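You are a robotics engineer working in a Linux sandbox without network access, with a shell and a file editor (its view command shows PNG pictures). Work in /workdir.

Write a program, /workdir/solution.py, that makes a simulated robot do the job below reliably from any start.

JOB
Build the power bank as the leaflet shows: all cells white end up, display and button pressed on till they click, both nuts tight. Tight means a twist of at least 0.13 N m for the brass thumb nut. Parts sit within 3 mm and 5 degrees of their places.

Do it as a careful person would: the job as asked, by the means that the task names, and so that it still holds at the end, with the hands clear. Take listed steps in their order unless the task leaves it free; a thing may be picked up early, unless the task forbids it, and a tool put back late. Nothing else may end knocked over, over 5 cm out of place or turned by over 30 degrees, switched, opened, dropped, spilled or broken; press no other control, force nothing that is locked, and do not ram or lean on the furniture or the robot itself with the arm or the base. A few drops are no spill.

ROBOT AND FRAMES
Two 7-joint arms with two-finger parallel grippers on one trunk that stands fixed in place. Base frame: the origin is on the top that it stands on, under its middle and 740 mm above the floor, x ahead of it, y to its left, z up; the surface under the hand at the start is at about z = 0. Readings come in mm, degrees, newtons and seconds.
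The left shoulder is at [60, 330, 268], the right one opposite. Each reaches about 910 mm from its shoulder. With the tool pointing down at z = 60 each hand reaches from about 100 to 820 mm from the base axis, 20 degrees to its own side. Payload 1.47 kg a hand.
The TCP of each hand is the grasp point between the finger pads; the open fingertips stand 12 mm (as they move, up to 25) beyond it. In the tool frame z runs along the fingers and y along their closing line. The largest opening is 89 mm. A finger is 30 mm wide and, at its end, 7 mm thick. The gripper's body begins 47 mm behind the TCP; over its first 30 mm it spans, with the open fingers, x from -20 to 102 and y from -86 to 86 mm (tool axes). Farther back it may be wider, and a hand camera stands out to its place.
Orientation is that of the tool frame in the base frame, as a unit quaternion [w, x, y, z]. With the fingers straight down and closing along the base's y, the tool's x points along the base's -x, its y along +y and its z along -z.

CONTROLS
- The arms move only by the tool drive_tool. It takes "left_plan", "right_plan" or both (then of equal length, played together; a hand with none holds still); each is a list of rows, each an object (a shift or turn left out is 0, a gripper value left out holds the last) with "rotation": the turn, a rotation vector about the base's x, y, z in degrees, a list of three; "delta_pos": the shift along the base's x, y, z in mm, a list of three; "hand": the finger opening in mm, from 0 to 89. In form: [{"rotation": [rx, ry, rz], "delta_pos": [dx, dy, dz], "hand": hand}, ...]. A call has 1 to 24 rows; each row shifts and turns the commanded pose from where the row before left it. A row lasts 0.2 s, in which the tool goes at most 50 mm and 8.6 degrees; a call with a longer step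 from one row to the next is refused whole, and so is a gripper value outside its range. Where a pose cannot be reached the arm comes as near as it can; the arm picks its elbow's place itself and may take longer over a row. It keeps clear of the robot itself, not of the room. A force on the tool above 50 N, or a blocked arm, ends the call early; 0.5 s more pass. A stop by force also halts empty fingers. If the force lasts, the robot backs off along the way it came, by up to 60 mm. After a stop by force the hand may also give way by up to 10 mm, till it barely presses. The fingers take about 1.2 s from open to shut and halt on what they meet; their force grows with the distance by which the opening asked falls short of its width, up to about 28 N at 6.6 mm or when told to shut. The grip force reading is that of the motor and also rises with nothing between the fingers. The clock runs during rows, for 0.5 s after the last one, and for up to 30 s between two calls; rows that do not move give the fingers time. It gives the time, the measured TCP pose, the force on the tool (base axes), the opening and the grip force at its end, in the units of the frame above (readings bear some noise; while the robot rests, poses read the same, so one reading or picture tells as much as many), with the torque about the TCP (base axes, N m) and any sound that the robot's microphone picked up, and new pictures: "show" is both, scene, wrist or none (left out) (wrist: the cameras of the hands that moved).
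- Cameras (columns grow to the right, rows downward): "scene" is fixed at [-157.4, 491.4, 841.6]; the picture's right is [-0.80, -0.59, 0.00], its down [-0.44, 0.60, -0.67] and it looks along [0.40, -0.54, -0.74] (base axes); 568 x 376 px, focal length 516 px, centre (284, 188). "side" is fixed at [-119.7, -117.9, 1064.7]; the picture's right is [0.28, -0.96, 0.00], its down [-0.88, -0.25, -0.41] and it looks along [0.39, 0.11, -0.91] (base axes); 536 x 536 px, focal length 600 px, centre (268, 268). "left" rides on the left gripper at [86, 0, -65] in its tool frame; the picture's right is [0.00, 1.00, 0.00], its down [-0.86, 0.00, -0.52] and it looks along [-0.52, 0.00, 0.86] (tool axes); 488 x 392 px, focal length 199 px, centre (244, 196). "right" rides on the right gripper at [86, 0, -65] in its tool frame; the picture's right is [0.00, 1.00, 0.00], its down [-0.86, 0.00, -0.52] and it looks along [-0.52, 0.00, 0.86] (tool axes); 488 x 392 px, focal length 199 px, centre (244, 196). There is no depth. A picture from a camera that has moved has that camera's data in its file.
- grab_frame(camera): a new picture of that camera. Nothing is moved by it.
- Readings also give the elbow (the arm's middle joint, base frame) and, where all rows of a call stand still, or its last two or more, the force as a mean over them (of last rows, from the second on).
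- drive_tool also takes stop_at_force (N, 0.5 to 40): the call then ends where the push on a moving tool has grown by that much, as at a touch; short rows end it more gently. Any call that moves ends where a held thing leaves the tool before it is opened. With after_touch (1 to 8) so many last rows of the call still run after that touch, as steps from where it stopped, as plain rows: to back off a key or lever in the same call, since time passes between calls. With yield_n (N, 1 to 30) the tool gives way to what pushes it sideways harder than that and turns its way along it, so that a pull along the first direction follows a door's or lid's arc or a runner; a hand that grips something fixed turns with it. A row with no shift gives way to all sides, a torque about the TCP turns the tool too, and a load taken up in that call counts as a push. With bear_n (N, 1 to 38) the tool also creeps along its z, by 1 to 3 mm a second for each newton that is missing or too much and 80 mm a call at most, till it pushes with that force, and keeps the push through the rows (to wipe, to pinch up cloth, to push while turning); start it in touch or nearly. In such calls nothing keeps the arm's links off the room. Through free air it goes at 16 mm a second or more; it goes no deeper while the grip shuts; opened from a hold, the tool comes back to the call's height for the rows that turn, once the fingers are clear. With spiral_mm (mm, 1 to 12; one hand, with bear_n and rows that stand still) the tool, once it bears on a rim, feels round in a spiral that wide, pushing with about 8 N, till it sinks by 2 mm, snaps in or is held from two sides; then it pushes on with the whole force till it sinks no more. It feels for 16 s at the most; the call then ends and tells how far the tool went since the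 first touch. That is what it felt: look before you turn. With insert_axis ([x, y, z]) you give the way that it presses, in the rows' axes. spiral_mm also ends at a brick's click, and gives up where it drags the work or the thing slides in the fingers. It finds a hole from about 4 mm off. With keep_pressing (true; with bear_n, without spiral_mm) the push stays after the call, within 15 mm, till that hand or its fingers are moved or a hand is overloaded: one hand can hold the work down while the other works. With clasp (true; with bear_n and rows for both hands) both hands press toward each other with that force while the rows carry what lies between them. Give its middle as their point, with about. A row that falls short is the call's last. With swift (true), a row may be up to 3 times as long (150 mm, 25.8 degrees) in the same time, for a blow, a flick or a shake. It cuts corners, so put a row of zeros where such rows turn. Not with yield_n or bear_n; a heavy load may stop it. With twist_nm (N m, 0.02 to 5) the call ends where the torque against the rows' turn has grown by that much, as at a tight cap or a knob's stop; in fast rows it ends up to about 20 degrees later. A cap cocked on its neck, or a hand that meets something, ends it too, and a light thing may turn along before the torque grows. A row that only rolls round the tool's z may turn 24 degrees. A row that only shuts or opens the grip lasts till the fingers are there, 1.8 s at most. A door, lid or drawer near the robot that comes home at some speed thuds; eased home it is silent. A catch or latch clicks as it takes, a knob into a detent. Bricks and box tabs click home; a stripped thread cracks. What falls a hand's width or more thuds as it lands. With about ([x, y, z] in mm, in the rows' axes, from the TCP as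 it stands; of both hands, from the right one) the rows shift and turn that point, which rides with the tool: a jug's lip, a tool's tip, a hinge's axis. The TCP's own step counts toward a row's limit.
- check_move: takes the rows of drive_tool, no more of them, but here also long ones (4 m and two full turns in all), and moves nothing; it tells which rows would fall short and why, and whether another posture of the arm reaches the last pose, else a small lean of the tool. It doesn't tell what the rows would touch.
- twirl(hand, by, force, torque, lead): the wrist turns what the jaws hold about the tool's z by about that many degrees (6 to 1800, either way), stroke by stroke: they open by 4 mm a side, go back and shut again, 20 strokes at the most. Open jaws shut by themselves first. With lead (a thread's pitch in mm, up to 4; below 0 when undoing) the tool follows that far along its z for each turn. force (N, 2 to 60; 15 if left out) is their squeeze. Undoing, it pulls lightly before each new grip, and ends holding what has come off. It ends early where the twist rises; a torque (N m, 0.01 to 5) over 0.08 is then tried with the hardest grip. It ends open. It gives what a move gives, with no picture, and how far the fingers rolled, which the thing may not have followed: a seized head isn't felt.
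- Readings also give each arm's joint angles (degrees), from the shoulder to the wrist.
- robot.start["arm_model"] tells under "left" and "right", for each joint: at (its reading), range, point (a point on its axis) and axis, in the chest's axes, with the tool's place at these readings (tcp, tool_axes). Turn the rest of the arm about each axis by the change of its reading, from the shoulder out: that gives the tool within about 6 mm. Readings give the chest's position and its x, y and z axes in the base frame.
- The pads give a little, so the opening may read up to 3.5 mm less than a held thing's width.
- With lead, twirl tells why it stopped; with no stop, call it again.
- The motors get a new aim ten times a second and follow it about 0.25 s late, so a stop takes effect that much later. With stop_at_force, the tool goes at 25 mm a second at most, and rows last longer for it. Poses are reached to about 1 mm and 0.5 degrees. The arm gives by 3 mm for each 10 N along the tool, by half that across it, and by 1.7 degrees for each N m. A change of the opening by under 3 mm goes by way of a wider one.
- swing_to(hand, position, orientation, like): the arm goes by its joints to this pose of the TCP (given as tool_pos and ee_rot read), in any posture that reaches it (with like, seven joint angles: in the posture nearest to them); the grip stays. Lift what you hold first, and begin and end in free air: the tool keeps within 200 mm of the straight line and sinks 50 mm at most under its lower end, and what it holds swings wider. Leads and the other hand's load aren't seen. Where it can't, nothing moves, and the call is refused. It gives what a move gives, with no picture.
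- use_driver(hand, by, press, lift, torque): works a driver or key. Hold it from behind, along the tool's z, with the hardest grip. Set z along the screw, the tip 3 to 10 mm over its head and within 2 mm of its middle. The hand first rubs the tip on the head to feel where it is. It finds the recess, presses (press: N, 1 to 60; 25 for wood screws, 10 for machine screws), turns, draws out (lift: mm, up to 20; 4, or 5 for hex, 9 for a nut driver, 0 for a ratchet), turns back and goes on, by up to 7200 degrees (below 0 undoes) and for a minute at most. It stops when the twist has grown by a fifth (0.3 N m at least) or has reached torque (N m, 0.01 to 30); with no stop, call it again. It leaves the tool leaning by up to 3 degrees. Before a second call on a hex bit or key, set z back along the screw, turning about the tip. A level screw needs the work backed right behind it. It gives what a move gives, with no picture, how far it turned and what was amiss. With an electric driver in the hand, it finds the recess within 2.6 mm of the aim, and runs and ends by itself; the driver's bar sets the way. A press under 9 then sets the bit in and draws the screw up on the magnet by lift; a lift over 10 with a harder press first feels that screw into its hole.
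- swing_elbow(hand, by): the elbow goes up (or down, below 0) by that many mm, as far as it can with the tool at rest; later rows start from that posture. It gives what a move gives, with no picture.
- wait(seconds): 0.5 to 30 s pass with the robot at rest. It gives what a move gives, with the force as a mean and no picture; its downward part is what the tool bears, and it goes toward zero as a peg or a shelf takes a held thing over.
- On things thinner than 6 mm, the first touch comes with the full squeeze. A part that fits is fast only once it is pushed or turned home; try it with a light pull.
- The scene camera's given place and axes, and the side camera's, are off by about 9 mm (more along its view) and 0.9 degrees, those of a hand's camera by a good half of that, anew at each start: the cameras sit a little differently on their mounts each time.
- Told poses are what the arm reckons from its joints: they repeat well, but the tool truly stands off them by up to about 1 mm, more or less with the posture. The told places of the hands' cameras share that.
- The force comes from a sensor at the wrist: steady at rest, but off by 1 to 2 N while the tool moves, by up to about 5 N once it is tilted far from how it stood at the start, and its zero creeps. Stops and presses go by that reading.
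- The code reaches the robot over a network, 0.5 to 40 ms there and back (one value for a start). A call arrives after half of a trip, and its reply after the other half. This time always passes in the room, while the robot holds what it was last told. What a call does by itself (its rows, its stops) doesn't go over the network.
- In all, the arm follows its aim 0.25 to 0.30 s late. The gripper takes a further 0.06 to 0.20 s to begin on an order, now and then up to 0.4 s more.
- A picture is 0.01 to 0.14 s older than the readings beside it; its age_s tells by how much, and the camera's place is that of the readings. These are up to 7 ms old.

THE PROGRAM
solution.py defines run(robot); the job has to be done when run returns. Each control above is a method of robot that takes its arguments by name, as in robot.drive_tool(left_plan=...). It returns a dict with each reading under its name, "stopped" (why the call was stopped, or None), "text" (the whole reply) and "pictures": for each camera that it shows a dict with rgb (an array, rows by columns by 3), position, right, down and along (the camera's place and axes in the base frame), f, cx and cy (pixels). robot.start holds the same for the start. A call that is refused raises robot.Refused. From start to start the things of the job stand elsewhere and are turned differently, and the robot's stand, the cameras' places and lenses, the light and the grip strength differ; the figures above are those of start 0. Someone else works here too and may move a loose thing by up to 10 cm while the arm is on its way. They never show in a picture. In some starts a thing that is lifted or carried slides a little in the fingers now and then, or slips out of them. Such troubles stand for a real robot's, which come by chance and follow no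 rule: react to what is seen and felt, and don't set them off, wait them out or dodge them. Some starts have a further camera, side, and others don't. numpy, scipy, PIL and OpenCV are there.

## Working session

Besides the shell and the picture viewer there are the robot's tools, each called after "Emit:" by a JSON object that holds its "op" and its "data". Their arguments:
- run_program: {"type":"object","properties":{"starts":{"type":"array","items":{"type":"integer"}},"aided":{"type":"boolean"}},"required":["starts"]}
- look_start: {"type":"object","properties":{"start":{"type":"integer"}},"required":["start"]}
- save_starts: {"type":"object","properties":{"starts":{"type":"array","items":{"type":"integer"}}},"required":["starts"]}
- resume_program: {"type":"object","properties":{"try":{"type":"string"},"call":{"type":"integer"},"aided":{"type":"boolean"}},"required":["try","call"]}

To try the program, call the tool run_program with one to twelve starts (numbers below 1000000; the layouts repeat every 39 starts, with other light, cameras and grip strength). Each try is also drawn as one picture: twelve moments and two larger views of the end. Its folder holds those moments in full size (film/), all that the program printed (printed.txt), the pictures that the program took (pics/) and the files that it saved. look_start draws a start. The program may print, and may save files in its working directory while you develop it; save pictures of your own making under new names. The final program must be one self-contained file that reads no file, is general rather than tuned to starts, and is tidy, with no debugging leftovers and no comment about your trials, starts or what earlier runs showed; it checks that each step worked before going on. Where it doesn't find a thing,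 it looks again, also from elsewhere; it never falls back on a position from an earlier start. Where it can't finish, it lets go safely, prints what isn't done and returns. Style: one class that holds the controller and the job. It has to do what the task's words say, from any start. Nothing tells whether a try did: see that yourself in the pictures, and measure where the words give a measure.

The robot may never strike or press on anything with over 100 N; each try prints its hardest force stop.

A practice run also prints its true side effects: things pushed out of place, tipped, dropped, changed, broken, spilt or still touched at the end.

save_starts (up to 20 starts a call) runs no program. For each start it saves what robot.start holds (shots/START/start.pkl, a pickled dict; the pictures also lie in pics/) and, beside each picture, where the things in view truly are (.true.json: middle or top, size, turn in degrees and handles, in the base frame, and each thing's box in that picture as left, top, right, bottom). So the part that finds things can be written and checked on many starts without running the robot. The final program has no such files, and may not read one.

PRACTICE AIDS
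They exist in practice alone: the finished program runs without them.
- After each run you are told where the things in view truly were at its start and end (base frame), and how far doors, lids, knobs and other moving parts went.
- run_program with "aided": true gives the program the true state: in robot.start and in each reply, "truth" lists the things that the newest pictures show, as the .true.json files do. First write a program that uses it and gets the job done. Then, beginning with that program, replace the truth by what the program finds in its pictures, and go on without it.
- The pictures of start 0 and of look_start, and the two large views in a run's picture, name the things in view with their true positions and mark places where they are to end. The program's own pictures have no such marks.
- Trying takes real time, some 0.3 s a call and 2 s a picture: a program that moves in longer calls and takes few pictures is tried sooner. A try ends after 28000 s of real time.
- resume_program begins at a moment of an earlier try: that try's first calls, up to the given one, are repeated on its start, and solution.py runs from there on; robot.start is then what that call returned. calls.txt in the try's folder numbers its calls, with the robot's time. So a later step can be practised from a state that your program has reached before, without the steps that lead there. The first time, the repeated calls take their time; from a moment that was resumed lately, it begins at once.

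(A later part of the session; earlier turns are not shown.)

Emit:
{"op": "run_program", "data": {"starts": [1,2,5,9], "aided": true}}

```text
start 1: the program ran to its end; ended at 153 s after 96 calls; force stops 0; side effects: none; picture: runs/006_start1/film.png
truly, at the start (base frame, mm): power bank base middle [174.0, 30.0, 54.0], turned -13.0 degrees; green contact plate middle [179.0, -114.0, 7.0], turned -110.0 degrees; black cell holder middle [78.0, -120.0, 12.0], turned 104.0 degrees; purple cell middle [255.0, 268.0, 33.0], turned -90.0 degrees; purple cell middle [255.0, 217.0, 33.0], turned -43.0 degrees; purple cell middle [255.0, 168.0, 33.0], turned 4.0 degrees; purple cell middle [255.0, 117.0, 33.0], turned 51.0 degrees; purple cell middle [234.0, 313.0, 33.0], turned -74.0 degrees; purple cell middle [205.0, 217.0, 33.0], turned 145.0 degrees; purple cell middle [205.0, 168.0, 33.0], turned -168.0 degrees; purple cell middle [205.0, 117.0, 33.0], turned -121.0 degrees; orange cell cap middle [292.0, -183.0, 7.0], turned -71.0 degrees; white spacer middle [159.0, -215.0, 5.0], turned 158.0 degrees; white spacer middle [261.0, -38.0, 5.0], turned 45.0 degrees; blue control board middle [321.0, 249.0, 13.0], turned -83.0 degrees; silver case middle [393.0, 38.0, 40.0], turned 54.0 degrees
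truly, at the end (base frame, mm): power bank base middle [174.0, 30.0, 54.0], turned -13.0 degrees; green contact plate middle [179.0, -114.0, 7.0], turned -110.0 degrees; black cell holder middle [78.0, -120.0, 12.0], turned 104.0 degrees; purple cell middle [255.0, 268.0, 33.0], turned -90.0 degrees; purple cell middle [255.0, 217.0, 33.0], turned -43.0 degrees; purple cell middle [255.0, 168.0, 33.0], turned 4.0 degrees; purple cell middle [255.0, 117.0, 33.0], turned 51.0 degrees; purple cell middle [234.0, 313.0, 33.0], turned -74.0 degrees; purple cell middle [205.0, 217.0, 33.0], turned 145.0 degrees; purple cell middle [205.0, 168.0, 33.0], turned -168.0 degrees; purple cell middle [205.0, 117.0, 33.0], turned -121.0 degrees; orange cell cap middle [292.0, -183.0, 7.0], turned -71.0 degrees; white spacer middle [159.0, -215.0, 5.0], turned 158.0 degrees; white spacer middle [261.0, -38.0, 5.0], turned 45.0 degrees; blue control board middle [321.0, 249.0, 13.0], turned -83.0 degrees; silver case middle [393.0, 38.0, 40.0], turned 54.0 degrees
 1.  2.  0.  2. -1. -2.]
rack left 16 24.2 cpu 0.03 [ 41. -48.  -0. 169.  -0.  59.  41.] [-1.  0.  1. -0.  1. -0. -1.]
rack left 19 27.4 cpu 0.03 [  8. -56.  35. 168.  31.  67. 105.] [ 0.  0.  0.  0. -0. -0.  0.]
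survey right 24 38.5 cpu 0.07 [ 24. -21.  17. 135.   7.  65.  37.] [ 2.  0. -1. -0. -1.  0.  0.]
survey right 27 42.3 cpu 0.03 [ 23. -21.  17. 135.   7.  65. 127.] [-2. -0.  2.  0.  1. -0. -0.]
survey right 30 47.8 cpu 0.04 [ 23. -21.  17. 135.   7.  65. -53.] [ 1.  0. -1. -0. -0. -0.  0.]
rack right 33 53.8 cpu 0.05 [109.  23. -42. 108.  18.  56. 149.] [-3. -1.  3. -0. -1. -0.  1.]
rack right 37 59.9 cpu 0.06 [ 72.  18.  -0. 108.   0.  54.  72.] [-1.  0.  1. -0. -0.  0.  0.]
rack right 40 63.7 cpu 0.03 [ 72.  18.   0. 108.  -0.  54. -18.] [-2.  0.  2. -0. -1.  0.  1.]
survey right 43 67.0 cpu 0.03 [ 45. -15.  -0. 130.  -0.  64.  45.] [-1. -0.  1. -0.  0. -0.  0.]
survey right 46 71.4 cpu 0.03 [ 45. -15.   0. 130.   0.  64. -75.] [ 2. -0. -2.  0. -1. -0.  1.]
survey right 50 76.3 cpu 0.06 [  5. -36.  14. 146.   8.  69.  13.] [ 0.  0. -0. -0. -0.  0.  0.]
survey right 53 80.7 cpu 0.03 [   5.  -36.   14.  146.    9.   69. -107.] [ 1.  0. -1.  0. -1. -0.  1.]
power bank base right 56 84.3 cpu 0.03 [  46.  -12.   26.  143.    7.   48. -100.] [ 0.  0. -0. -0. -0.  0.  0.]
power bank base right 59 89.9 cpu 0.04 [ 72. -11.  -0. 143.  -0.  48.  85.] [-4. -0.  4. -0.  1.  0. -1.]
green contact plate left 64 99.6 cpu 0.07 [ 75.   4.   0. 127.  -0.  49. 145.] [ 3.  0. -4. -0.  1.  0. -1.]
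green contact plate left 67 106.7 cpu 0.04 [ 75.   4.   0. 127.  -0.  49. -35.] [-7. -0.  8.  0. -1. -0.  0.]
black cell holder left 70 109.6 cpu 0.02 [ 88.   3.  -0. 129.   0.  49.  12.] [-14.   0.  14.   0.  -1.  -0.   1.]
black cell holder right 75 119.7 cpu 0.12 [  19.  -27.   51.  148. -154.  -53.  126.] [-2. -1.  1.  0.  2. -1. -2.]
orange cell cap right 79 127.2 cpu 0.10 [  -6.  -42.   39.  160.   29.   59. -101.] [ 1.  0. -1.  0. -0. -0.  0.]
orange cell cap right 82 132.4 cpu 0.04 [ -6. -42.  39. 160.  29.  59.  79.] [-0. -0.  0. -0.  0.  0. -0.]
blue control board right 85 136.2 cpu 0.03 [ 66.  37.   0.  79.  -0.  64. -31.] [ 1.  0. -1. -0.  1.  0. -1.]
blue control board right 88 141.2 cpu 0.05 [ 66.  37.   0.  79.  -0.  64. 149.] [ 1.  0. -1. -0.  1. -0. -0.]
silver case right 92 145.4 cpu 0.05 [107.  22. -64. 117.  25.  55. 156.] [-1. -1.  1.  0. -1. -0.  1.]
silver case right 96 153.2 cpu 0.09 [ 48.  10.   0. 118.  -0.  51.  -6.] [ 1.  0. -1. -0.  0.  0.  0.]

start 2: the program ran to its end; ended at 166 s after 101 calls; force stops 0; side effects: none; picture: runs/006_start2/film.png
truly, at the start (base frame, mm): power bank base middle [301.0, -395.0, 54.0], turned 19.0 degrees; green contact plate middle [255.0, -538.0, 11.0], turned -79.0 degrees; black cell holder middle [143.0, -530.0, 12.0], turned -62.0 degrees; purple cell middle [305.0, -83.0, 33.0], turned -90.0 degrees; purple cell middle [305.0, -133.0, 33.0], turned -43.0 degrees; purple cell middle [305.0, -183.0, 33.0], turned 4.0 degrees; purple cell middle [304.0, -266.0, 33.0], turned -47.0 degrees; purple cell middle [145.0, -84.0, 33.0], turned -100.0 degrees; purple cell middle [255.0, -133.0, 33.0], turned 145.0 degrees; purple cell middle [255.0, -183.0, 33.0], turned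 -168.0 degrees; purple cell middle [207.0, -403.0, 33.0], turned -104.0 degrees; orange cell cap middle [454.0, -513.0, 7.0], turned -91.0 degrees; white spacer middle [417.0, -647.0, 5.0], turned 146.0 degrees; white spacer middle [375.0, -299.0, 5.0], turned -175.0 degrees; blue control board middle [392.0, -38.0, 7.0], turned -9.0 degrees; silver case middle [465.0, -374.0, 40.0], turned 154.0 degrees
truly, at the end (base frame, mm): power bank base middle [301.0, -395.0, 54.0], turned 19.0 degrees; green contact plate middle [255.0, -538.0, 11.0], turned -79.0 degrees; black cell holder middle [143.0, -530.0, 12.0], turned -62.0 degrees; purple cell middle [305.0, -83.0, 33.0], turned -90.0 degrees; purple cell middle [305.0, -133.0, 33.0], turned -43.0 degrees; purple cell middle [305.0, -183.0, 33.0], turned 4.0 degrees; purple cell middle [304.0, -266.0, 33.0], turned -47.0 degrees; purple cell middle [145.0, -84.0, 33.0], turned -100.0 degrees; purple cell middle [255.0, -133.0, 33.0], turned 145.0 degrees; purple cell middle [255.0, -183.0, 33.0], turned -168.0 degrees; purple cell middle [207.0, -403.0, 33.0], turned -104.0 degrees; orange cell cap middle [454.0, -513.0, 7.0], turned -91.0 degrees; white spacer middle [417.0, -647.0, 5.0], turned 146.0 degrees; white spacer middle [375.0, -299.0, 5.0], turned -175.0 degrees; blue control board middle [392.0, -38.0, 7.0], turned -9.0 degrees; silver case middle [465.0, -374.0, 40.0], turned 154.0 degrees
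u 0.04 [ -9. -41.  -0. 150.  -0.  71. -99.] [-0. -0.  0.  0.  0. -0. -0.]
rack right 33 56.5 cpu 0.04 [ 40. -30.   0. 159.   0.  51. 130.] [-2.  0.  2. -0.  1.  0. -1.]
rack right 36 60.4 cpu 0.03 [ 41. -30.  -0. 159.  -0.  51.  40.] [-0.  0.  0.  0.  0. -0. -0.]
rack right 39 64.3 cpu 0.03 [ 40. -30.   0. 159.   0.  51. -50.] [ 1. -0. -0.  0. -0.  0.  0.]
survey right 42 68.3 cpu 0.03 [ 45. -14.  -0. 130.  -0.  64.  45.] [-3.  0.  3. -0.  1. -0. -1.]
survey right 45 73.1 cpu 0.03 [ 45. -14.   0. 130.   0.  64. -75.] [ 0. -0. -0.  0.  0. -0.  0.]
survey right 48 77.6 cpu 0.03 [ 22. -34.  -0. 146.  -0.  69.  21.] [-0. -0.  0.  0.  0. -0. -0.]
survey right 51 81.9 cpu 0.03 [ 21. -34.  -0. 146.  -0.  69. -99.] [ 2.  0. -1.  0. -1.  0.  1.]
survey right 54 86.1 cpu 0.03 [-12. -38.   0. 148.   0.  70. -12.] [-0. -0.  0.  0.  0. -0. -0.]
survey right 57 91.1 cpu 0.03 [ -12.  -38.   -0.  148.   -0.   70. -132.] [ 3.  0. -2. -0. -1.  0.  1.]
survey right 60 94.8 cpu 0.03 [-40. -21.   0. 136.   0.  65. -39.] [ 2.  0. -2. -0. -0.  0.  0.]
survey right 63 98.7 cpu 0.03 [ -20.  -22.  -17.  136.   -7.   66. -153.] [-1. -0.  1.  0.  0. -0. -0.]
power bank base right 67 105.6 cpu 0.04 [ -91.  -19.   64.  140. -158.  -51.  -61.] [ 2.  1. -1. -0. -2.  0.  2.]
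power bank base right 71 113.1 cpu 0.05 [ 20. -49. -36. 164. -30.  62. -10.] [-1.  1.  1.  0.  1. -1. -1.]
green contact plate right 74 117.5 cpu 0.03 [ -47.  -31.   -0.  160.   -0.   51. -148.] [ 3. -0. -3.  0. -2.  0.  1.]
green contact plate right 77 123.7 cpu 0.05 [-47. -31.  -0. 160.  -0.  51.  32.] [ 1. -0. -1.  0. -0.  0.  0.]
black cell holder right 80 128.7 cpu 0.04 [-100.  -59.   34.  169.   31.   68.  149.] [ 1.  1. -1.  0. -1. -1.  1.]
black cell holder right 83 133.0 cpu 0.04 [-35. -59. -33. 169. -30.  68.  20.] [-0.  0.  0.  0.  0. -0. -0.]
orange cell cap right 86 138.3 cpu 0.04 [ -25.   -0.   -0.  132.    0.   48. -114.] [ 4.  0. -4. -0. -0.  0.  0.]
orange cell cap right 89 144.3 cpu 0.04 [-25.  -0.  -0. 132.   0.  48.  66.] [ 4.  0. -5. -0.  0. -0. -0.]
blue control board right 92 150.1 cpu 0.05 [  42.    1.   -0.  130.    0.   49. -130.] [-28.   0.  28.  -0.  -1.  -0.   1.]
blue control board right 95 156.2 cpu 0.04 [ 42.   1.  -0. 130.   0.  49.  50.] [-25.   0.  25.   0.  -1.  -0.   1.]
silver case right 98 160.2 cpu 0.03 [ -6.  -5.  -0. 137.  -0.  48.  20.] [-0.  0.  0. -0. -0.  0.  0.]
silver case right 101 166.1 cpu 0.04 [  40.   -7.  -46.  137.   -7.   48. -155.] [-4.  0.  4.  0.  1. -0. -0.]

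start 5: the program ran to its end; ended at 140 s after 92 calls; force stops 0; side effects: none; picture: runs/006_start5/film.png
truly, at the start (base frame, mm): power bank base middle [174.0, -24.0, 54.0], turned 170.0 degrees; green contact plate middle [171.0, -143.0, 8.0], turned -119.0 degrees; black cell holder middle [333.0, -146.0, 12.0], turned -64.0 degrees; purple cell middle [317.0, 315.0, 33.0], turned -166.0 degrees; purple cell middle [255.0, 217.0, 33.0], turned -43.0 degrees; purple cell middle [255.0, 167.0, 33.0], turned 4.0 degrees; purple cell middle [335.0, -24.0, 33.0], turned -143.0 degrees; purple cell middle [98.0, 127.0, 33.0], turned 57.0 degrees; purple cell middle [205.0, 217.0, 33.0], turned 145.0 degrees; purple cell middle [205.0, 167.0, 33.0], turned -168.0 degrees; purple cell middle [205.0, 117.0, 33.0], turned -121.0 degrees; orange cell cap middle [331.0, -353.0, 7.0], turned -153.0 degrees; white spacer middle [436.0, -153.0, 5.0], turned -25.0 degrees; white spacer middle [384.0, -60.0, 5.0], turned 11.0 degrees; blue control board middle [306.0, 187.0, 11.0], turned -92.0 degrees; silver case middle [411.0, 34.0, 40.0], turned 80.0 degrees
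truly, at the end (base frame, mm): power bank base middle [174.0, -24.0, 54.0], turned 170.0 degrees; green contact plate middle [171.0, -143.0, 8.0], turned -119.0 degrees; black cell holder middle [333.0, -146.0, 12.0], turned -64.0 degrees; purple cell middle [317.0, 315.0, 33.0], turned -166.0 degrees; purple cell middle [255.0, 217.0, 33.0], turned -43.0 degrees; purple cell middle [255.0, 167.0, 33.0], turned 4.0 degrees; purple cell middle [335.0, -24.0, 33.0], turned -143.0 degrees; purple cell middle [98.0, 127.0, 33.0], turned 57.0 degrees; purple cell middle [205.0, 217.0, 33.0], turned 145.0 degrees; purple cell middle [205.0, 167.0, 33.0], turned -168.0 degrees; purple cell middle [205.0, 117.0, 33.0], turned -121.0 degrees; orange cell cap middle [331.0, -353.0, 7.0], turned -153.0 degrees; white spacer middle [436.0, -153.0, 5.0], turned -25.0 degrees; white spacer middle [384.0, -60.0, 5.0], turned 11.0 degrees; blue control board middle [306.0, 187.0, 11.0], turned -92.0 degrees; silver case middle [411.0, 34.0, 40.0], turned 80.0 degrees
-23.] [-2.  1.  2.  0.  2. -1. -2.]
rack left 16 26.6 cpu 0.03 [ 42. -47.  -0. 169.  -0.  58.  42.] [-1.  0.  1.  0.  1.  0. -1.]
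rack left 19 30.2 cpu 0.02 [  8. -55.  35. 167.  31.  66. 106.] [ 0. -0. -0.  0. -0. -0.  0.]
survey right 24 41.0 cpu 0.07 [ 24. -21.  17. 135.   7.  65.  37.] [-0. -0.  0.  0.  0. -0. -0.]
survey right 27 44.5 cpu 0.03 [ 23. -21.  17. 135.   7.  65. 127.] [-1. -0.  1. -0.  0.  0. -0.]
survey right 30 49.8 cpu 0.04 [ 23. -21.  17. 135.   7.  65. -53.] [ 1.  0. -1.  0. -0. -0.  0.]
rack right 33 55.5 cpu 0.05 [108.  22. -41. 109.  17.  56. 149.] [-2. -1.  3.  0. -2. -0.  1.]
rack right 37 59.9 cpu 0.05 [ 72.  17.  -0. 109.   0.  54.  71.] [-1.  0.  1. -0. -0.  0. -0.]
rack right 40 63.4 cpu 0.03 [ 71.  17.   0. 109.  -0.  54. -19.] [-1. -0.  1. -0. -1.  0.  1.]
survey right 43 66.4 cpu 0.03 [ 45. -14.  -0. 130.  -0.  64.  45.] [-1. -0.  1.  0.  0. -0. -0.]
survey right 46 70.5 cpu 0.03 [ 45. -14.   0. 130.   0.  64. -75.] [ 2. -0. -2.  0. -0. -0.  0.]
survey right 50 75.2 cpu 0.07 [  5. -35.  14. 146.   8.  69.  13.] [ 0. -0. -0.  0. -0. -0.  0.]
survey right 53 79.3 cpu 0.03 [   5.  -36.   14.  146.    9.   69. -107.] [ 2.  0. -2.  0. -1. -0.  1.]
power bank base right 57 85.7 cpu 0.08 [ 52. -22.  18. 153.   9.  49.  73.] [-2. -0.  2. -0.  0.  0. -0.]
power bank base right 60 90.9 cpu 0.04 [  52.  -22.   18.  153.    9.   49. -107.] [ 0. -0. -0.  0. -0. -0. -0.]
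green contact plate right 64 96.5 cpu 0.07 [ 125.  -24.  -52.  146.  156.  -52. -149.] [ 0. -1.  0.  0. -1.  0.  1.]
green contact plate right 67 101.8 cpu 0.04 [125. -24. -52. 146. 156. -52.  31.] [-0. -0.  0.  0. -0. -0.  0.]
black cell holder right 71 107.5 cpu 0.07 [ 16. -22.  18. 152.   9.  49. -89.] [ 1.  0. -1.  0. -1.  0.  1.]
black cell holder right 74 112.8 cpu 0.03 [ 16. -22.  18. 152.   9.  49.  91.] [-2. -0.  2.  0.  1.  0. -1.]
orange cell cap right 77 116.9 cpu 0.03 [ -5. -34.   0. 162.   0.  52. -32.] [ 0. -0. -1.  0. -0. -0.  0.]
orange cell cap right 80 122.2 cpu 0.04 [ -5. -35.   0. 162.   0.  52. 148.] [-2. -0.  2.  0.  1. -0. -1.]
blue control board right 83 127.3 cpu 0.05 [ 64.  24.   0.  99.  -0.  57. -23.] [-1. -0.  1. -0. -0. -0.  0.]
blue control board right 86 132.5 cpu 0.05 [ 73.  24.  -9.  99.   5.  57. 154.] [ 0. -0. -0.  0.  0.  0. -0.]
silver case right 89 134.8 cpu 0.03 [ 46.  12.   0. 116.  -0.  52. 146.] [-0. -0.  0.  0. -0. -0. -0.]
silver case right 92 140.1 cpu 0.04 [ 46.  12.   0. 116.  -0.  52. -34.] [-3.  0.  3.  0. -1.  0.  1.]

start 9: the program ran to its end; ended at 149 s after 96 calls; force stops 0; side effects: none; picture: runs/006_start9/film.png
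truly, at the start (base frame, mm): power bank base middle [329.0, -81.0, 54.0], turned -93.0 degrees; green contact plate middle [241.0, -223.0, 10.0], turned -79.0 degrees; black cell holder middle [210.0, -384.0, 12.0], turned -90.0 degrees; purple cell middle [305.0, 218.0, 33.0], turned -90.0 degrees; purple cell middle [305.0, 167.0, 33.0], turned -43.0 degrees; purple cell middle [305.0, 118.0, 33.0], turned 4.0 degrees; purple cell middle [394.0, -117.0, 33.0], turned -166.0 degrees; purple cell middle [126.0, 261.0, 33.0], turned -174.0 degrees; purple cell middle [255.0, 167.0, 33.0], turned 145.0 degrees; purple cell middle [255.0, 118.0, 33.0], turned -168.0 degrees; purple cell middle [237.0, -33.0, 33.0], turned 99.0 degrees; orange cell cap middle [116.0, -157.0, 7.0], turned -33.0 degrees; white spacer middle [358.0, 13.0, 5.0], turned -86.0 degrees; white spacer middle [288.0, -413.0, 5.0], turned 129.0 degrees; blue control board middle [385.0, 192.0, 13.0], turned -102.0 degrees; silver case middle [139.0, -26.0, 40.0], turned 94.0 degrees
truly, at the end (base frame, mm): power bank base middle [329.0, -81.0, 54.0], turned -93.0 degrees; green contact plate middle [241.0, -223.0, 10.0], turned -79.0 degrees; black cell holder middle [210.0, -384.0, 12.0], turned -90.0 degrees; purple cell middle [305.0, 218.0, 33.0], turned -90.0 degrees; purple cell middle [305.0, 167.0, 33.0], turned -43.0 degrees; purple cell middle [305.0, 118.0, 33.0], turned 4.0 degrees; purple cell middle [394.0, -117.0, 33.0], turned -166.0 degrees; purple cell middle [126.0, 261.0, 33.0], turned -174.0 degrees; purple cell middle [255.0, 167.0, 33.0], turned 145.0 degrees; purple cell middle [255.0, 118.0, 33.0], turned -168.0 degrees; purple cell middle [237.0, -33.0, 33.0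], turned 99.0 degrees; orange cell cap middle [116.0, -157.0, 7.0], turned -33.0 degrees; white spacer middle [358.0, 13.0, 5.0], turned -86.0 degrees; white spacer middle [288.0, -413.0, 5.0], turned 129.0 degrees; blue control board middle [385.0, 192.0, 13.0], turned -102.0 degrees; silver case middle [139.0, -26.0, 40.0], turned 94.0 degrees
rvey right 58 82.9 cpu 0.03 [ -53.  -46.   33.  147.   23.   75. -155.] [ 5.  2. -4.  0. -3. -1.  3.]
  extra 59 {'head pan, tilt': [-14.8, 65.1]}
  extra 60 {'head pan, tilt': [-14.8, 65.1]}
power bank base right 61 86.7 cpu 0.03 [ 43. -13.   0. 145.   0.  48. -44.] [-1.  0.  1. -0.  0.  0. -0.]
  extra 62 {'head pan, tilt': [-14.8, 65.1]}
  extra 63 {'head pan, tilt': [-14.8, 65.1]}
power bank base right 64 92.0 cpu 0.05 [ 43. -13.   0. 145.   0.  48. 136.] [ 1.  0. -1.  0. -0. -0.  0.]
  extra 65 {'head pan, tilt': [-14.8, 65.1]}
  extra 66 {'head pan, tilt': [-14.8, 65.1]}
  extra 67 {'head pan, tilt': [-14.8, 65.1]}
  extra 68 {'head pan, tilt': [-14.8, 65.1]}
green contact plate right 69 99.4 cpu 0.08 [ -36.  -27.   51.  148. -154.  -53.   74.] [-1. -0.  1. -0.  1. -0. -1.]
  extra 70 {'head pan, tilt': [-14.8, 65.1]}
  extra 71 {'head pan, tilt': [-14.8, 65.1]}
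  extra 72 {'head pan, tilt': [-14.8, 65.1]}
green contact plate right 73 106.2 cpu 0.06 [ -36.  -27.   51.  148. -154.  -53. -106.] [ 3.  1. -2. -0. -2.  1.  2.]
black cell holder none
black cell holder none
  extra 74 {'head pan, tilt': [-14.8, 65.1]}
  extra 75 {'head pan, tilt': [-14.8, 65.1]}
  extra 76 {'head pan, tilt': [-14.8, 65.1]}
  extra 77 {'head pan, tilt': [-14.8, 65.1]}
  extra 78 {'head pan, tilt': [-14.8, 65.1]}
orange cell cap left 79 119.1 cpu 0.11 [  84.    9.   -0.  120.    0.   51. -130.] [-5.  0.  5. -0. -1.  0.  1.]
  extra 80 {'head pan, tilt': [-14.8, 65.1]}
  extra 81 {'head pan, tilt': [-14.8, 65.1]}
orange cell cap left 82 124.7 cpu 0.05 [ 84.   9.  -0. 120.   0.  51.  50.] [ 3. -0. -3.  0.  1. -0. -0.]
  extra 83 {'head pan, tilt': [-14.8, 65.1]}
  extra 84 {'head pan, tilt': [-14.8, 65.1]}
  extra 85 {'head pan, tilt': [-14.8, 65.1]}
  extra 86 {'head pan, tilt': [-14.8, 65.1]}
blue control board right 87 133.4 cpu 0.07 [ 58.  32.   0.  86.  -0.  61. -20.] [-1. -0.  1.  0. -1. -0.  0.]
  extra 88 {'head pan, tilt': [-14.8, 65.1]}
  extra 89 {'head pan, tilt': [-14.8, 65.1]}
blue control board right 90 139.8 cpu 0.05 [ 67.  33. -11.  86.   7.  62. 156.] [ 0.  0. -0. -0.  0. -0. -0.]
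  extra 91 {'head pan, tilt': [-14.8, 65.1]}
  extra 92 {'head pan, tilt': [-14.8, 65.1]}
silver case right 93 143.3 cpu 0.04 [ 32. -32.  43. 154.  27.  54. 140.] [-1. -0.  1. -0.  0.  0. -1.]
  extra 94 {'head pan, tilt': [-14.8, 65.1]}
  extra 95 {'head pan, tilt': [-14.8, 65.1]}
silver case right 96 148.8 cpu 0.05 [ 58. -25.  17. 155.  10.  50. -26.] [-0. -0.  0.  0.  0.  0. -0.]
```

```bash
cd /workdir; ls -ld --time-style=full-iso runs/*; cat runs/*_start1/printed.txt | cut -c1-150; grep -h -E "fail|none|STOP|REF" runs/00[7-9]*/printed.txt | cut -c1-200
```

```text
drwxr-xr-x 4 agent agent 4096 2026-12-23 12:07:19.128934047 +0000 runs/003_start0
drwxr-xr-x 4 agent agent 4096 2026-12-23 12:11:40.916922290 +0000 runs/004_start0
drwxr-xr-x 4 agent agent 4096 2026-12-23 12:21:29.316895866 +0000 runs/005_start0
drwxr-xr-x 4 agent agent 4096 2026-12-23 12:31:42.528868327 +0000 runs/006_start1
drwxr-xr-x 4 agent agent 4096 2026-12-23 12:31:57.456867657 +0000 runs/006_start2
drwxr-xr-x 4 agent agent 4096 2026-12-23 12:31:19.988869339 +0000 runs/006_start5
drwxr-xr-x 4 agent agent 4096 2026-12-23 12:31:35.952868622 +0000 runs/006_start9
rack 230.0 181.71428571428572
survey left 4 7.2 cpu 0.04 [ 17. -39.  -0. 149.  -0.  70.  17.] [-0. -0.  0.  0.  0. -0.  0.]
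survey left 7 10.9 cpu 0.02 [ 16. -39.   0. 149.   0.  70. -74.] [ 1. -0. -0. -0. -0. -0.  0.]
survey left 10 16.4 cpu 0.03 [ 16. -39.   0. 149.   0.  70. 107.] [-0. -0.  0.  0.  0. -0. -0.]
rack left 13 20.9 cpu 0.03 [ 73. -56. -33. 168. -30.  66. -24.] [-2.  1.  2.  0.  2. -1. -2.]
rack left 16 24.2 cpu 0.03 [ 41. -48.  -0. 169.  -0.  59.  41.] [-1.  0.  1. -0.  1. -0. -1.]
rack left 19 27.4 cpu 0.03 [  8. -56.  35. 168.  31.  67. 105.] [ 0.  0.  0.  0. -0. -0.  0.]
survey right 24 38.5 cpu 0.07 [ 24. -21.  17. 135.   7.  65.  37.] [ 2.  0. -1. -0. -1.  0.  0.]
survey right 27 42.3 cpu 0.03 [ 23. -21.  17. 135.   7.  65. 127.] [-2. -0.  2.  0.  1. -0. -0.]
survey right 30 47.8 cpu 0.04 [ 23. -21.  17. 135.   7.  65. -53.] [ 1.  0. -1. -0. -0. -0.  0.]
rack right 33 53.8 cpu 0.05 [109.  23. -42. 108.  18.  56. 149.] [-3. -1.  3. -0. -1. -0.  1.]
rack right 37 59.9 cpu 0.06 [ 72.  18.  -0. 108.   0.  54.  72.] [-1.  0.  1. -0. -0.  0.  0.]
rack right 40 63.7 cpu 0.03 [ 72.  18.   0. 108.  -0.  54. -18.] [-2.  0.  2. -0. -1.  0.  1.]
survey right 43 67.0 cpu 0.03 [ 45. -15.  -0. 130.  -0.  64.  45.] [-1. -0.  1. -0.  0. -0.  0.]
survey right 46 71.4 cpu 0.03 [ 45. -15.   0. 130.   0.  64. -75.] [ 2. -0. -2.  0. -1. -0.  1.]
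survey right 50 76.3 cpu 0.06 [  5. -36.  14. 146.   8.  69.  13.] [ 0.  0. -0. -0. -0.  0.  0.]
survey right 53 80.7 cpu 0.03 [   5.  -36.   14.  146.    9.   69. -107.] [ 1.  0. -1.  0. -1. -0.  1.]
power bank base right 56 84.3 cpu 0.03 [  46.  -12.   26.  143.    7.   48. -100.] [ 0.  0. -0. -0. -0.  0.  0.]
power bank base right 59 89.9 cpu 0.04 [ 72. -11.  -0. 143.  -0.  48.  85.] [-4. -0.  4. -0.  1.  0. -1.]
green contact plate left 64 99.6 cpu 0.07 [ 75.   4.   0. 127.  -0.  49. 145.] [ 3.  0. -4. -0.  1.  0. -1.]
green contact plate left 67 106.7 cpu 0.04 [ 75.   4.   0. 127.  -0.  49. -35.] [-7. -0.  8.  0. -1. -0.  0.]
black cell holder left 70 109.6 cpu 0.02 [ 88.   3.  -0. 129.   0.  49.  12.] [-14.   0.  14.   0.  -1.  -0.   1.]
black cell holder right 75 119.7 cpu 0.12 [  19.  -27.   51.  148. -154.  -53.  126.] [-2. -1.  1.  0.  2. -1. -2.]
orange cell cap right 79 127.2 cpu 0.10 [  -6.  -42.   39.  160.   29.   59. -101.] [ 1.  0. -1.  0. -0. -0.  0.]
orange cell cap right 82 132.4 cpu 0.04 [ -6. -42.  39. 160.  29.  59.  79.] [-0. -0.  0. -0.  0.  0. -0.]
blue control board right 85 136.2 cpu 0.03 [ 66.  37.   0.  79.  -0.  64. -31.] [ 1.  0. -1. -0.  1.  0. -1.]
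blue control board right 88 141.2 cpu 0.05 [ 66.  37.   0.  79.  -0.  64. 149.] [ 1.  0. -1. -0.  1. -0. -0.]
silver case right 92 145.4 cpu 0.05 [107.  22. -64. 117.  25.  55. 156.] [-1. -1.  1.  0. -1. -0.  1.]
silver case right 96 153.2 cpu 0.09 [ 48.  10.   0. 118.  -0.  51.  -6.] [ 1.  0. -1. -0.  0.  0.  0.]grep: runs/00[7-9]*/printed.txt: No such file or directory
```

```bash
cd /workdir && ls && cat build.sh dev.py && cat src/10_geometry.py
```

```text
__pycache__
build.sh
carve.pkl
carve.py
carvev.py
core.py
dev.py
exp_collect.py
kin0.py
lib0.py
lib1.py
pics
post.py
runs
shots
solution.py
sph.py
src
start0
tools.py
v
#!/bin/bash
cd /workdir; cat src/*.py > core.py
if [ -n "$1" ]; then cat core.py dev.py "$@" > solution.py; else cp core.py solution.py; fi
python3 -m py_compile solution.py && wc -l solution.py; date
# ---- development only
import pickle as _pickle, time as _time
np.set_printoptions(suppress=True,precision=2,linewidth=170)
def _logged(cls):
    plain=cls.call
    def call(self,control,**a):
        if not hasattr(self,'log'): self.log=[]; self.ncall=0; self.tag=''
        self.ncall+=1
        try: r=plain(self,control,**a)
        except self.robot.Refused as e:
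            print('  REFUSED',self.ncall,control,e); raise
        if r.get('stopped') and 'by as much as was asked' not in r['stopped']: print('  STOP',self.ncall,r['stopped'])
        extra={k:v for k,v in r.items() if not k.startswith(HANDS) and k not in('text','stopped','pictures','truth','time','taken','chest position','chest axes')}
        if extra: print('  extra',self.ncall,extra)
        if 'time' in r: self.readings['time']=r['time']
        for c,p in r.get('pictures',{}).items():
            self.log.append(dict(n=self.ncall,tag=self.tag,cam=c,pic={k:v for k,v in p.items() if k!='rgb'},readings={k:v for k,v in self.readings.items() if k not in('pictures','text','truth','arm_model')}))
        self.last=r
        return r
    cls.call=call
_logged(PowerBankBuilder)
def _save(b): _pickle.dump(getattr(b,'log',[]),open('log.pkl','wb'))
import cv2
import numpy as np
from scipy.spatial.transform import Rotation
from types import SimpleNamespace

# ----------------------------------------------------------------------------------------------
# Poses (4 x 4, mm and degrees) and solids
# ----------------------------------------------------------------------------------------------

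HANDS = ("left", "right")
DOWN = np.diag([-1.0, 1.0, -1.0, 1.0])


def shift(x=0.0, y=0.0, z=0.0):
    pose = np.eye(4)
    pose[:3, 3] = x, y, z
    return pose


def turn(x=0.0, y=0.0, z=0.0):
    pose = np.eye(4)
    pose[:3, :3] = Rotation.from_rotvec([x, y, z], degrees=True).as_matrix()
    return pose


def inverse(pose):
    result = np.eye(4)
    result[:3, :3] = pose[:3, :3].T
    result[:3, 3] = -pose[:3, :3].T @ pose[:3, 3]
    return result


def apply(pose, points):
    """Points (n, 3) moved by one pose, or by each of a stack of poses."""
    return np.asarray(points) @ np.swapaxes(pose[..., :3, :3], -1, -2) + pose[..., None, :3, 3]


def step_between(start, end):
    """Shift and rotation vector from one pose to another, in the axes that both are given in."""
    rotation = Rotation.from_matrix(end[:3, :3] @ start[:3, :3].T).as_rotvec(degrees=True)
    return end[:3, 3] - start[:3, 3], rotation


def stepped(pose, delta, rotation):
    result = turn(*rotation) @ pose
    result[:3, 3] = pose[:3, 3] + delta
    return result


def poses_between(start, end, mm, degrees):
    delta, rotation = step_between(start, end)
    count = max(1, int(np.ceil(max(np.linalg.norm(delta) / mm, np.linalg.norm(rotation) / degrees))))
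    return [stepped(start, delta * k / count, rotation * k / count) for k in range(1, count + 1)]


def yaw_of(pose):
    return np.degrees(np.arctan2(pose[1, 0], pose[0, 0]))


def tilt_of(pose):
    return np.degrees(np.arccos(np.clip(abs(pose[2, 2]), 0, 1)))


def level(pose, z=None):
    """The upright pose at the same place and with the same yaw."""
    return shift(pose[0, 3], pose[1, 3], pose[2, 3] if z is None else z) @ turn(z=yaw_of(pose))


def distance(a, b):
    return float(np.linalg.norm(a[:3, 3] - b[:3, 3]))


def prism(length, width, bottom, top, radius=0.0, x=0.0, y=0.0):
    """An upright block with rounded corners; a cylinder if the radius is half its width."""
    return SimpleNamespace(pose=shift(x, y, (bottom + top) / 2), radius=radius,
                           half=np.array([length, width, top - bottom]) / 2)


def cylinder(diameter, bottom, top, x=0.0, y=0.0):
    return prism(diameter, diameter, bottom, top, diameter / 2, x, y)


def placed(pose, solids):
    return [SimpleNamespace(pose=pose @ s.pose, radius=s.radius, half=s.half) for s in solids]


def depth_outside(solid, points):
    """Signed distance of points from a solid."""
    local = np.abs((points - solid.pose[:3, 3]) @ solid.pose[:3, :3]) - solid.half
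    x, y, z = local[..., 0] + solid.radius, local[..., 1] + solid.radius, local[..., 2]
    flat = np.hypot(np.maximum(x, 0), np.maximum(y, 0)) + np.minimum(np.maximum(x, y), 0) - solid.radius
    return np.hypot(np.maximum(flat, 0), np.maximum(z, 0)) + np.minimum(np.maximum(flat, z), 0)


def gap_to(solids, centres, radii, limit=40.0):
    """Smallest gap, up to limit, between the solids and each set of balls (..., n, 3)."""
    gap = np.full(centres.shape[:-2], limit)
    low, high = centres.reshape(-1, 3).min(0), centres.reshape(-1, 3).max(0)
    for solid in solids:
        reach = np.abs(solid.pose[:3, :3]) @ solid.half + limit + np.max(radii)
        if (solid.pose[:3, 3] + reach > low).all() and (solid.pose[:3, 3] - reach < high).all():
            gap = np.minimum(gap, (depth_outside(solid, centres) - radii).min(-1))
    return gap


def gap_between(centres, radii, others, other_radii):
    """Smallest gap between two sets of balls."""
    apart = np.linalg.norm(centres[..., :, None, :] - others[..., None, :, :], axis=-1)
    return (apart - radii[:, None] - other_radii).min((-1, -2))


def grid(*axes):
    return np.stack(np.meshgrid(*axes, indexing="ij"), -1).reshape(-1, len(axes)).astype(float)
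```

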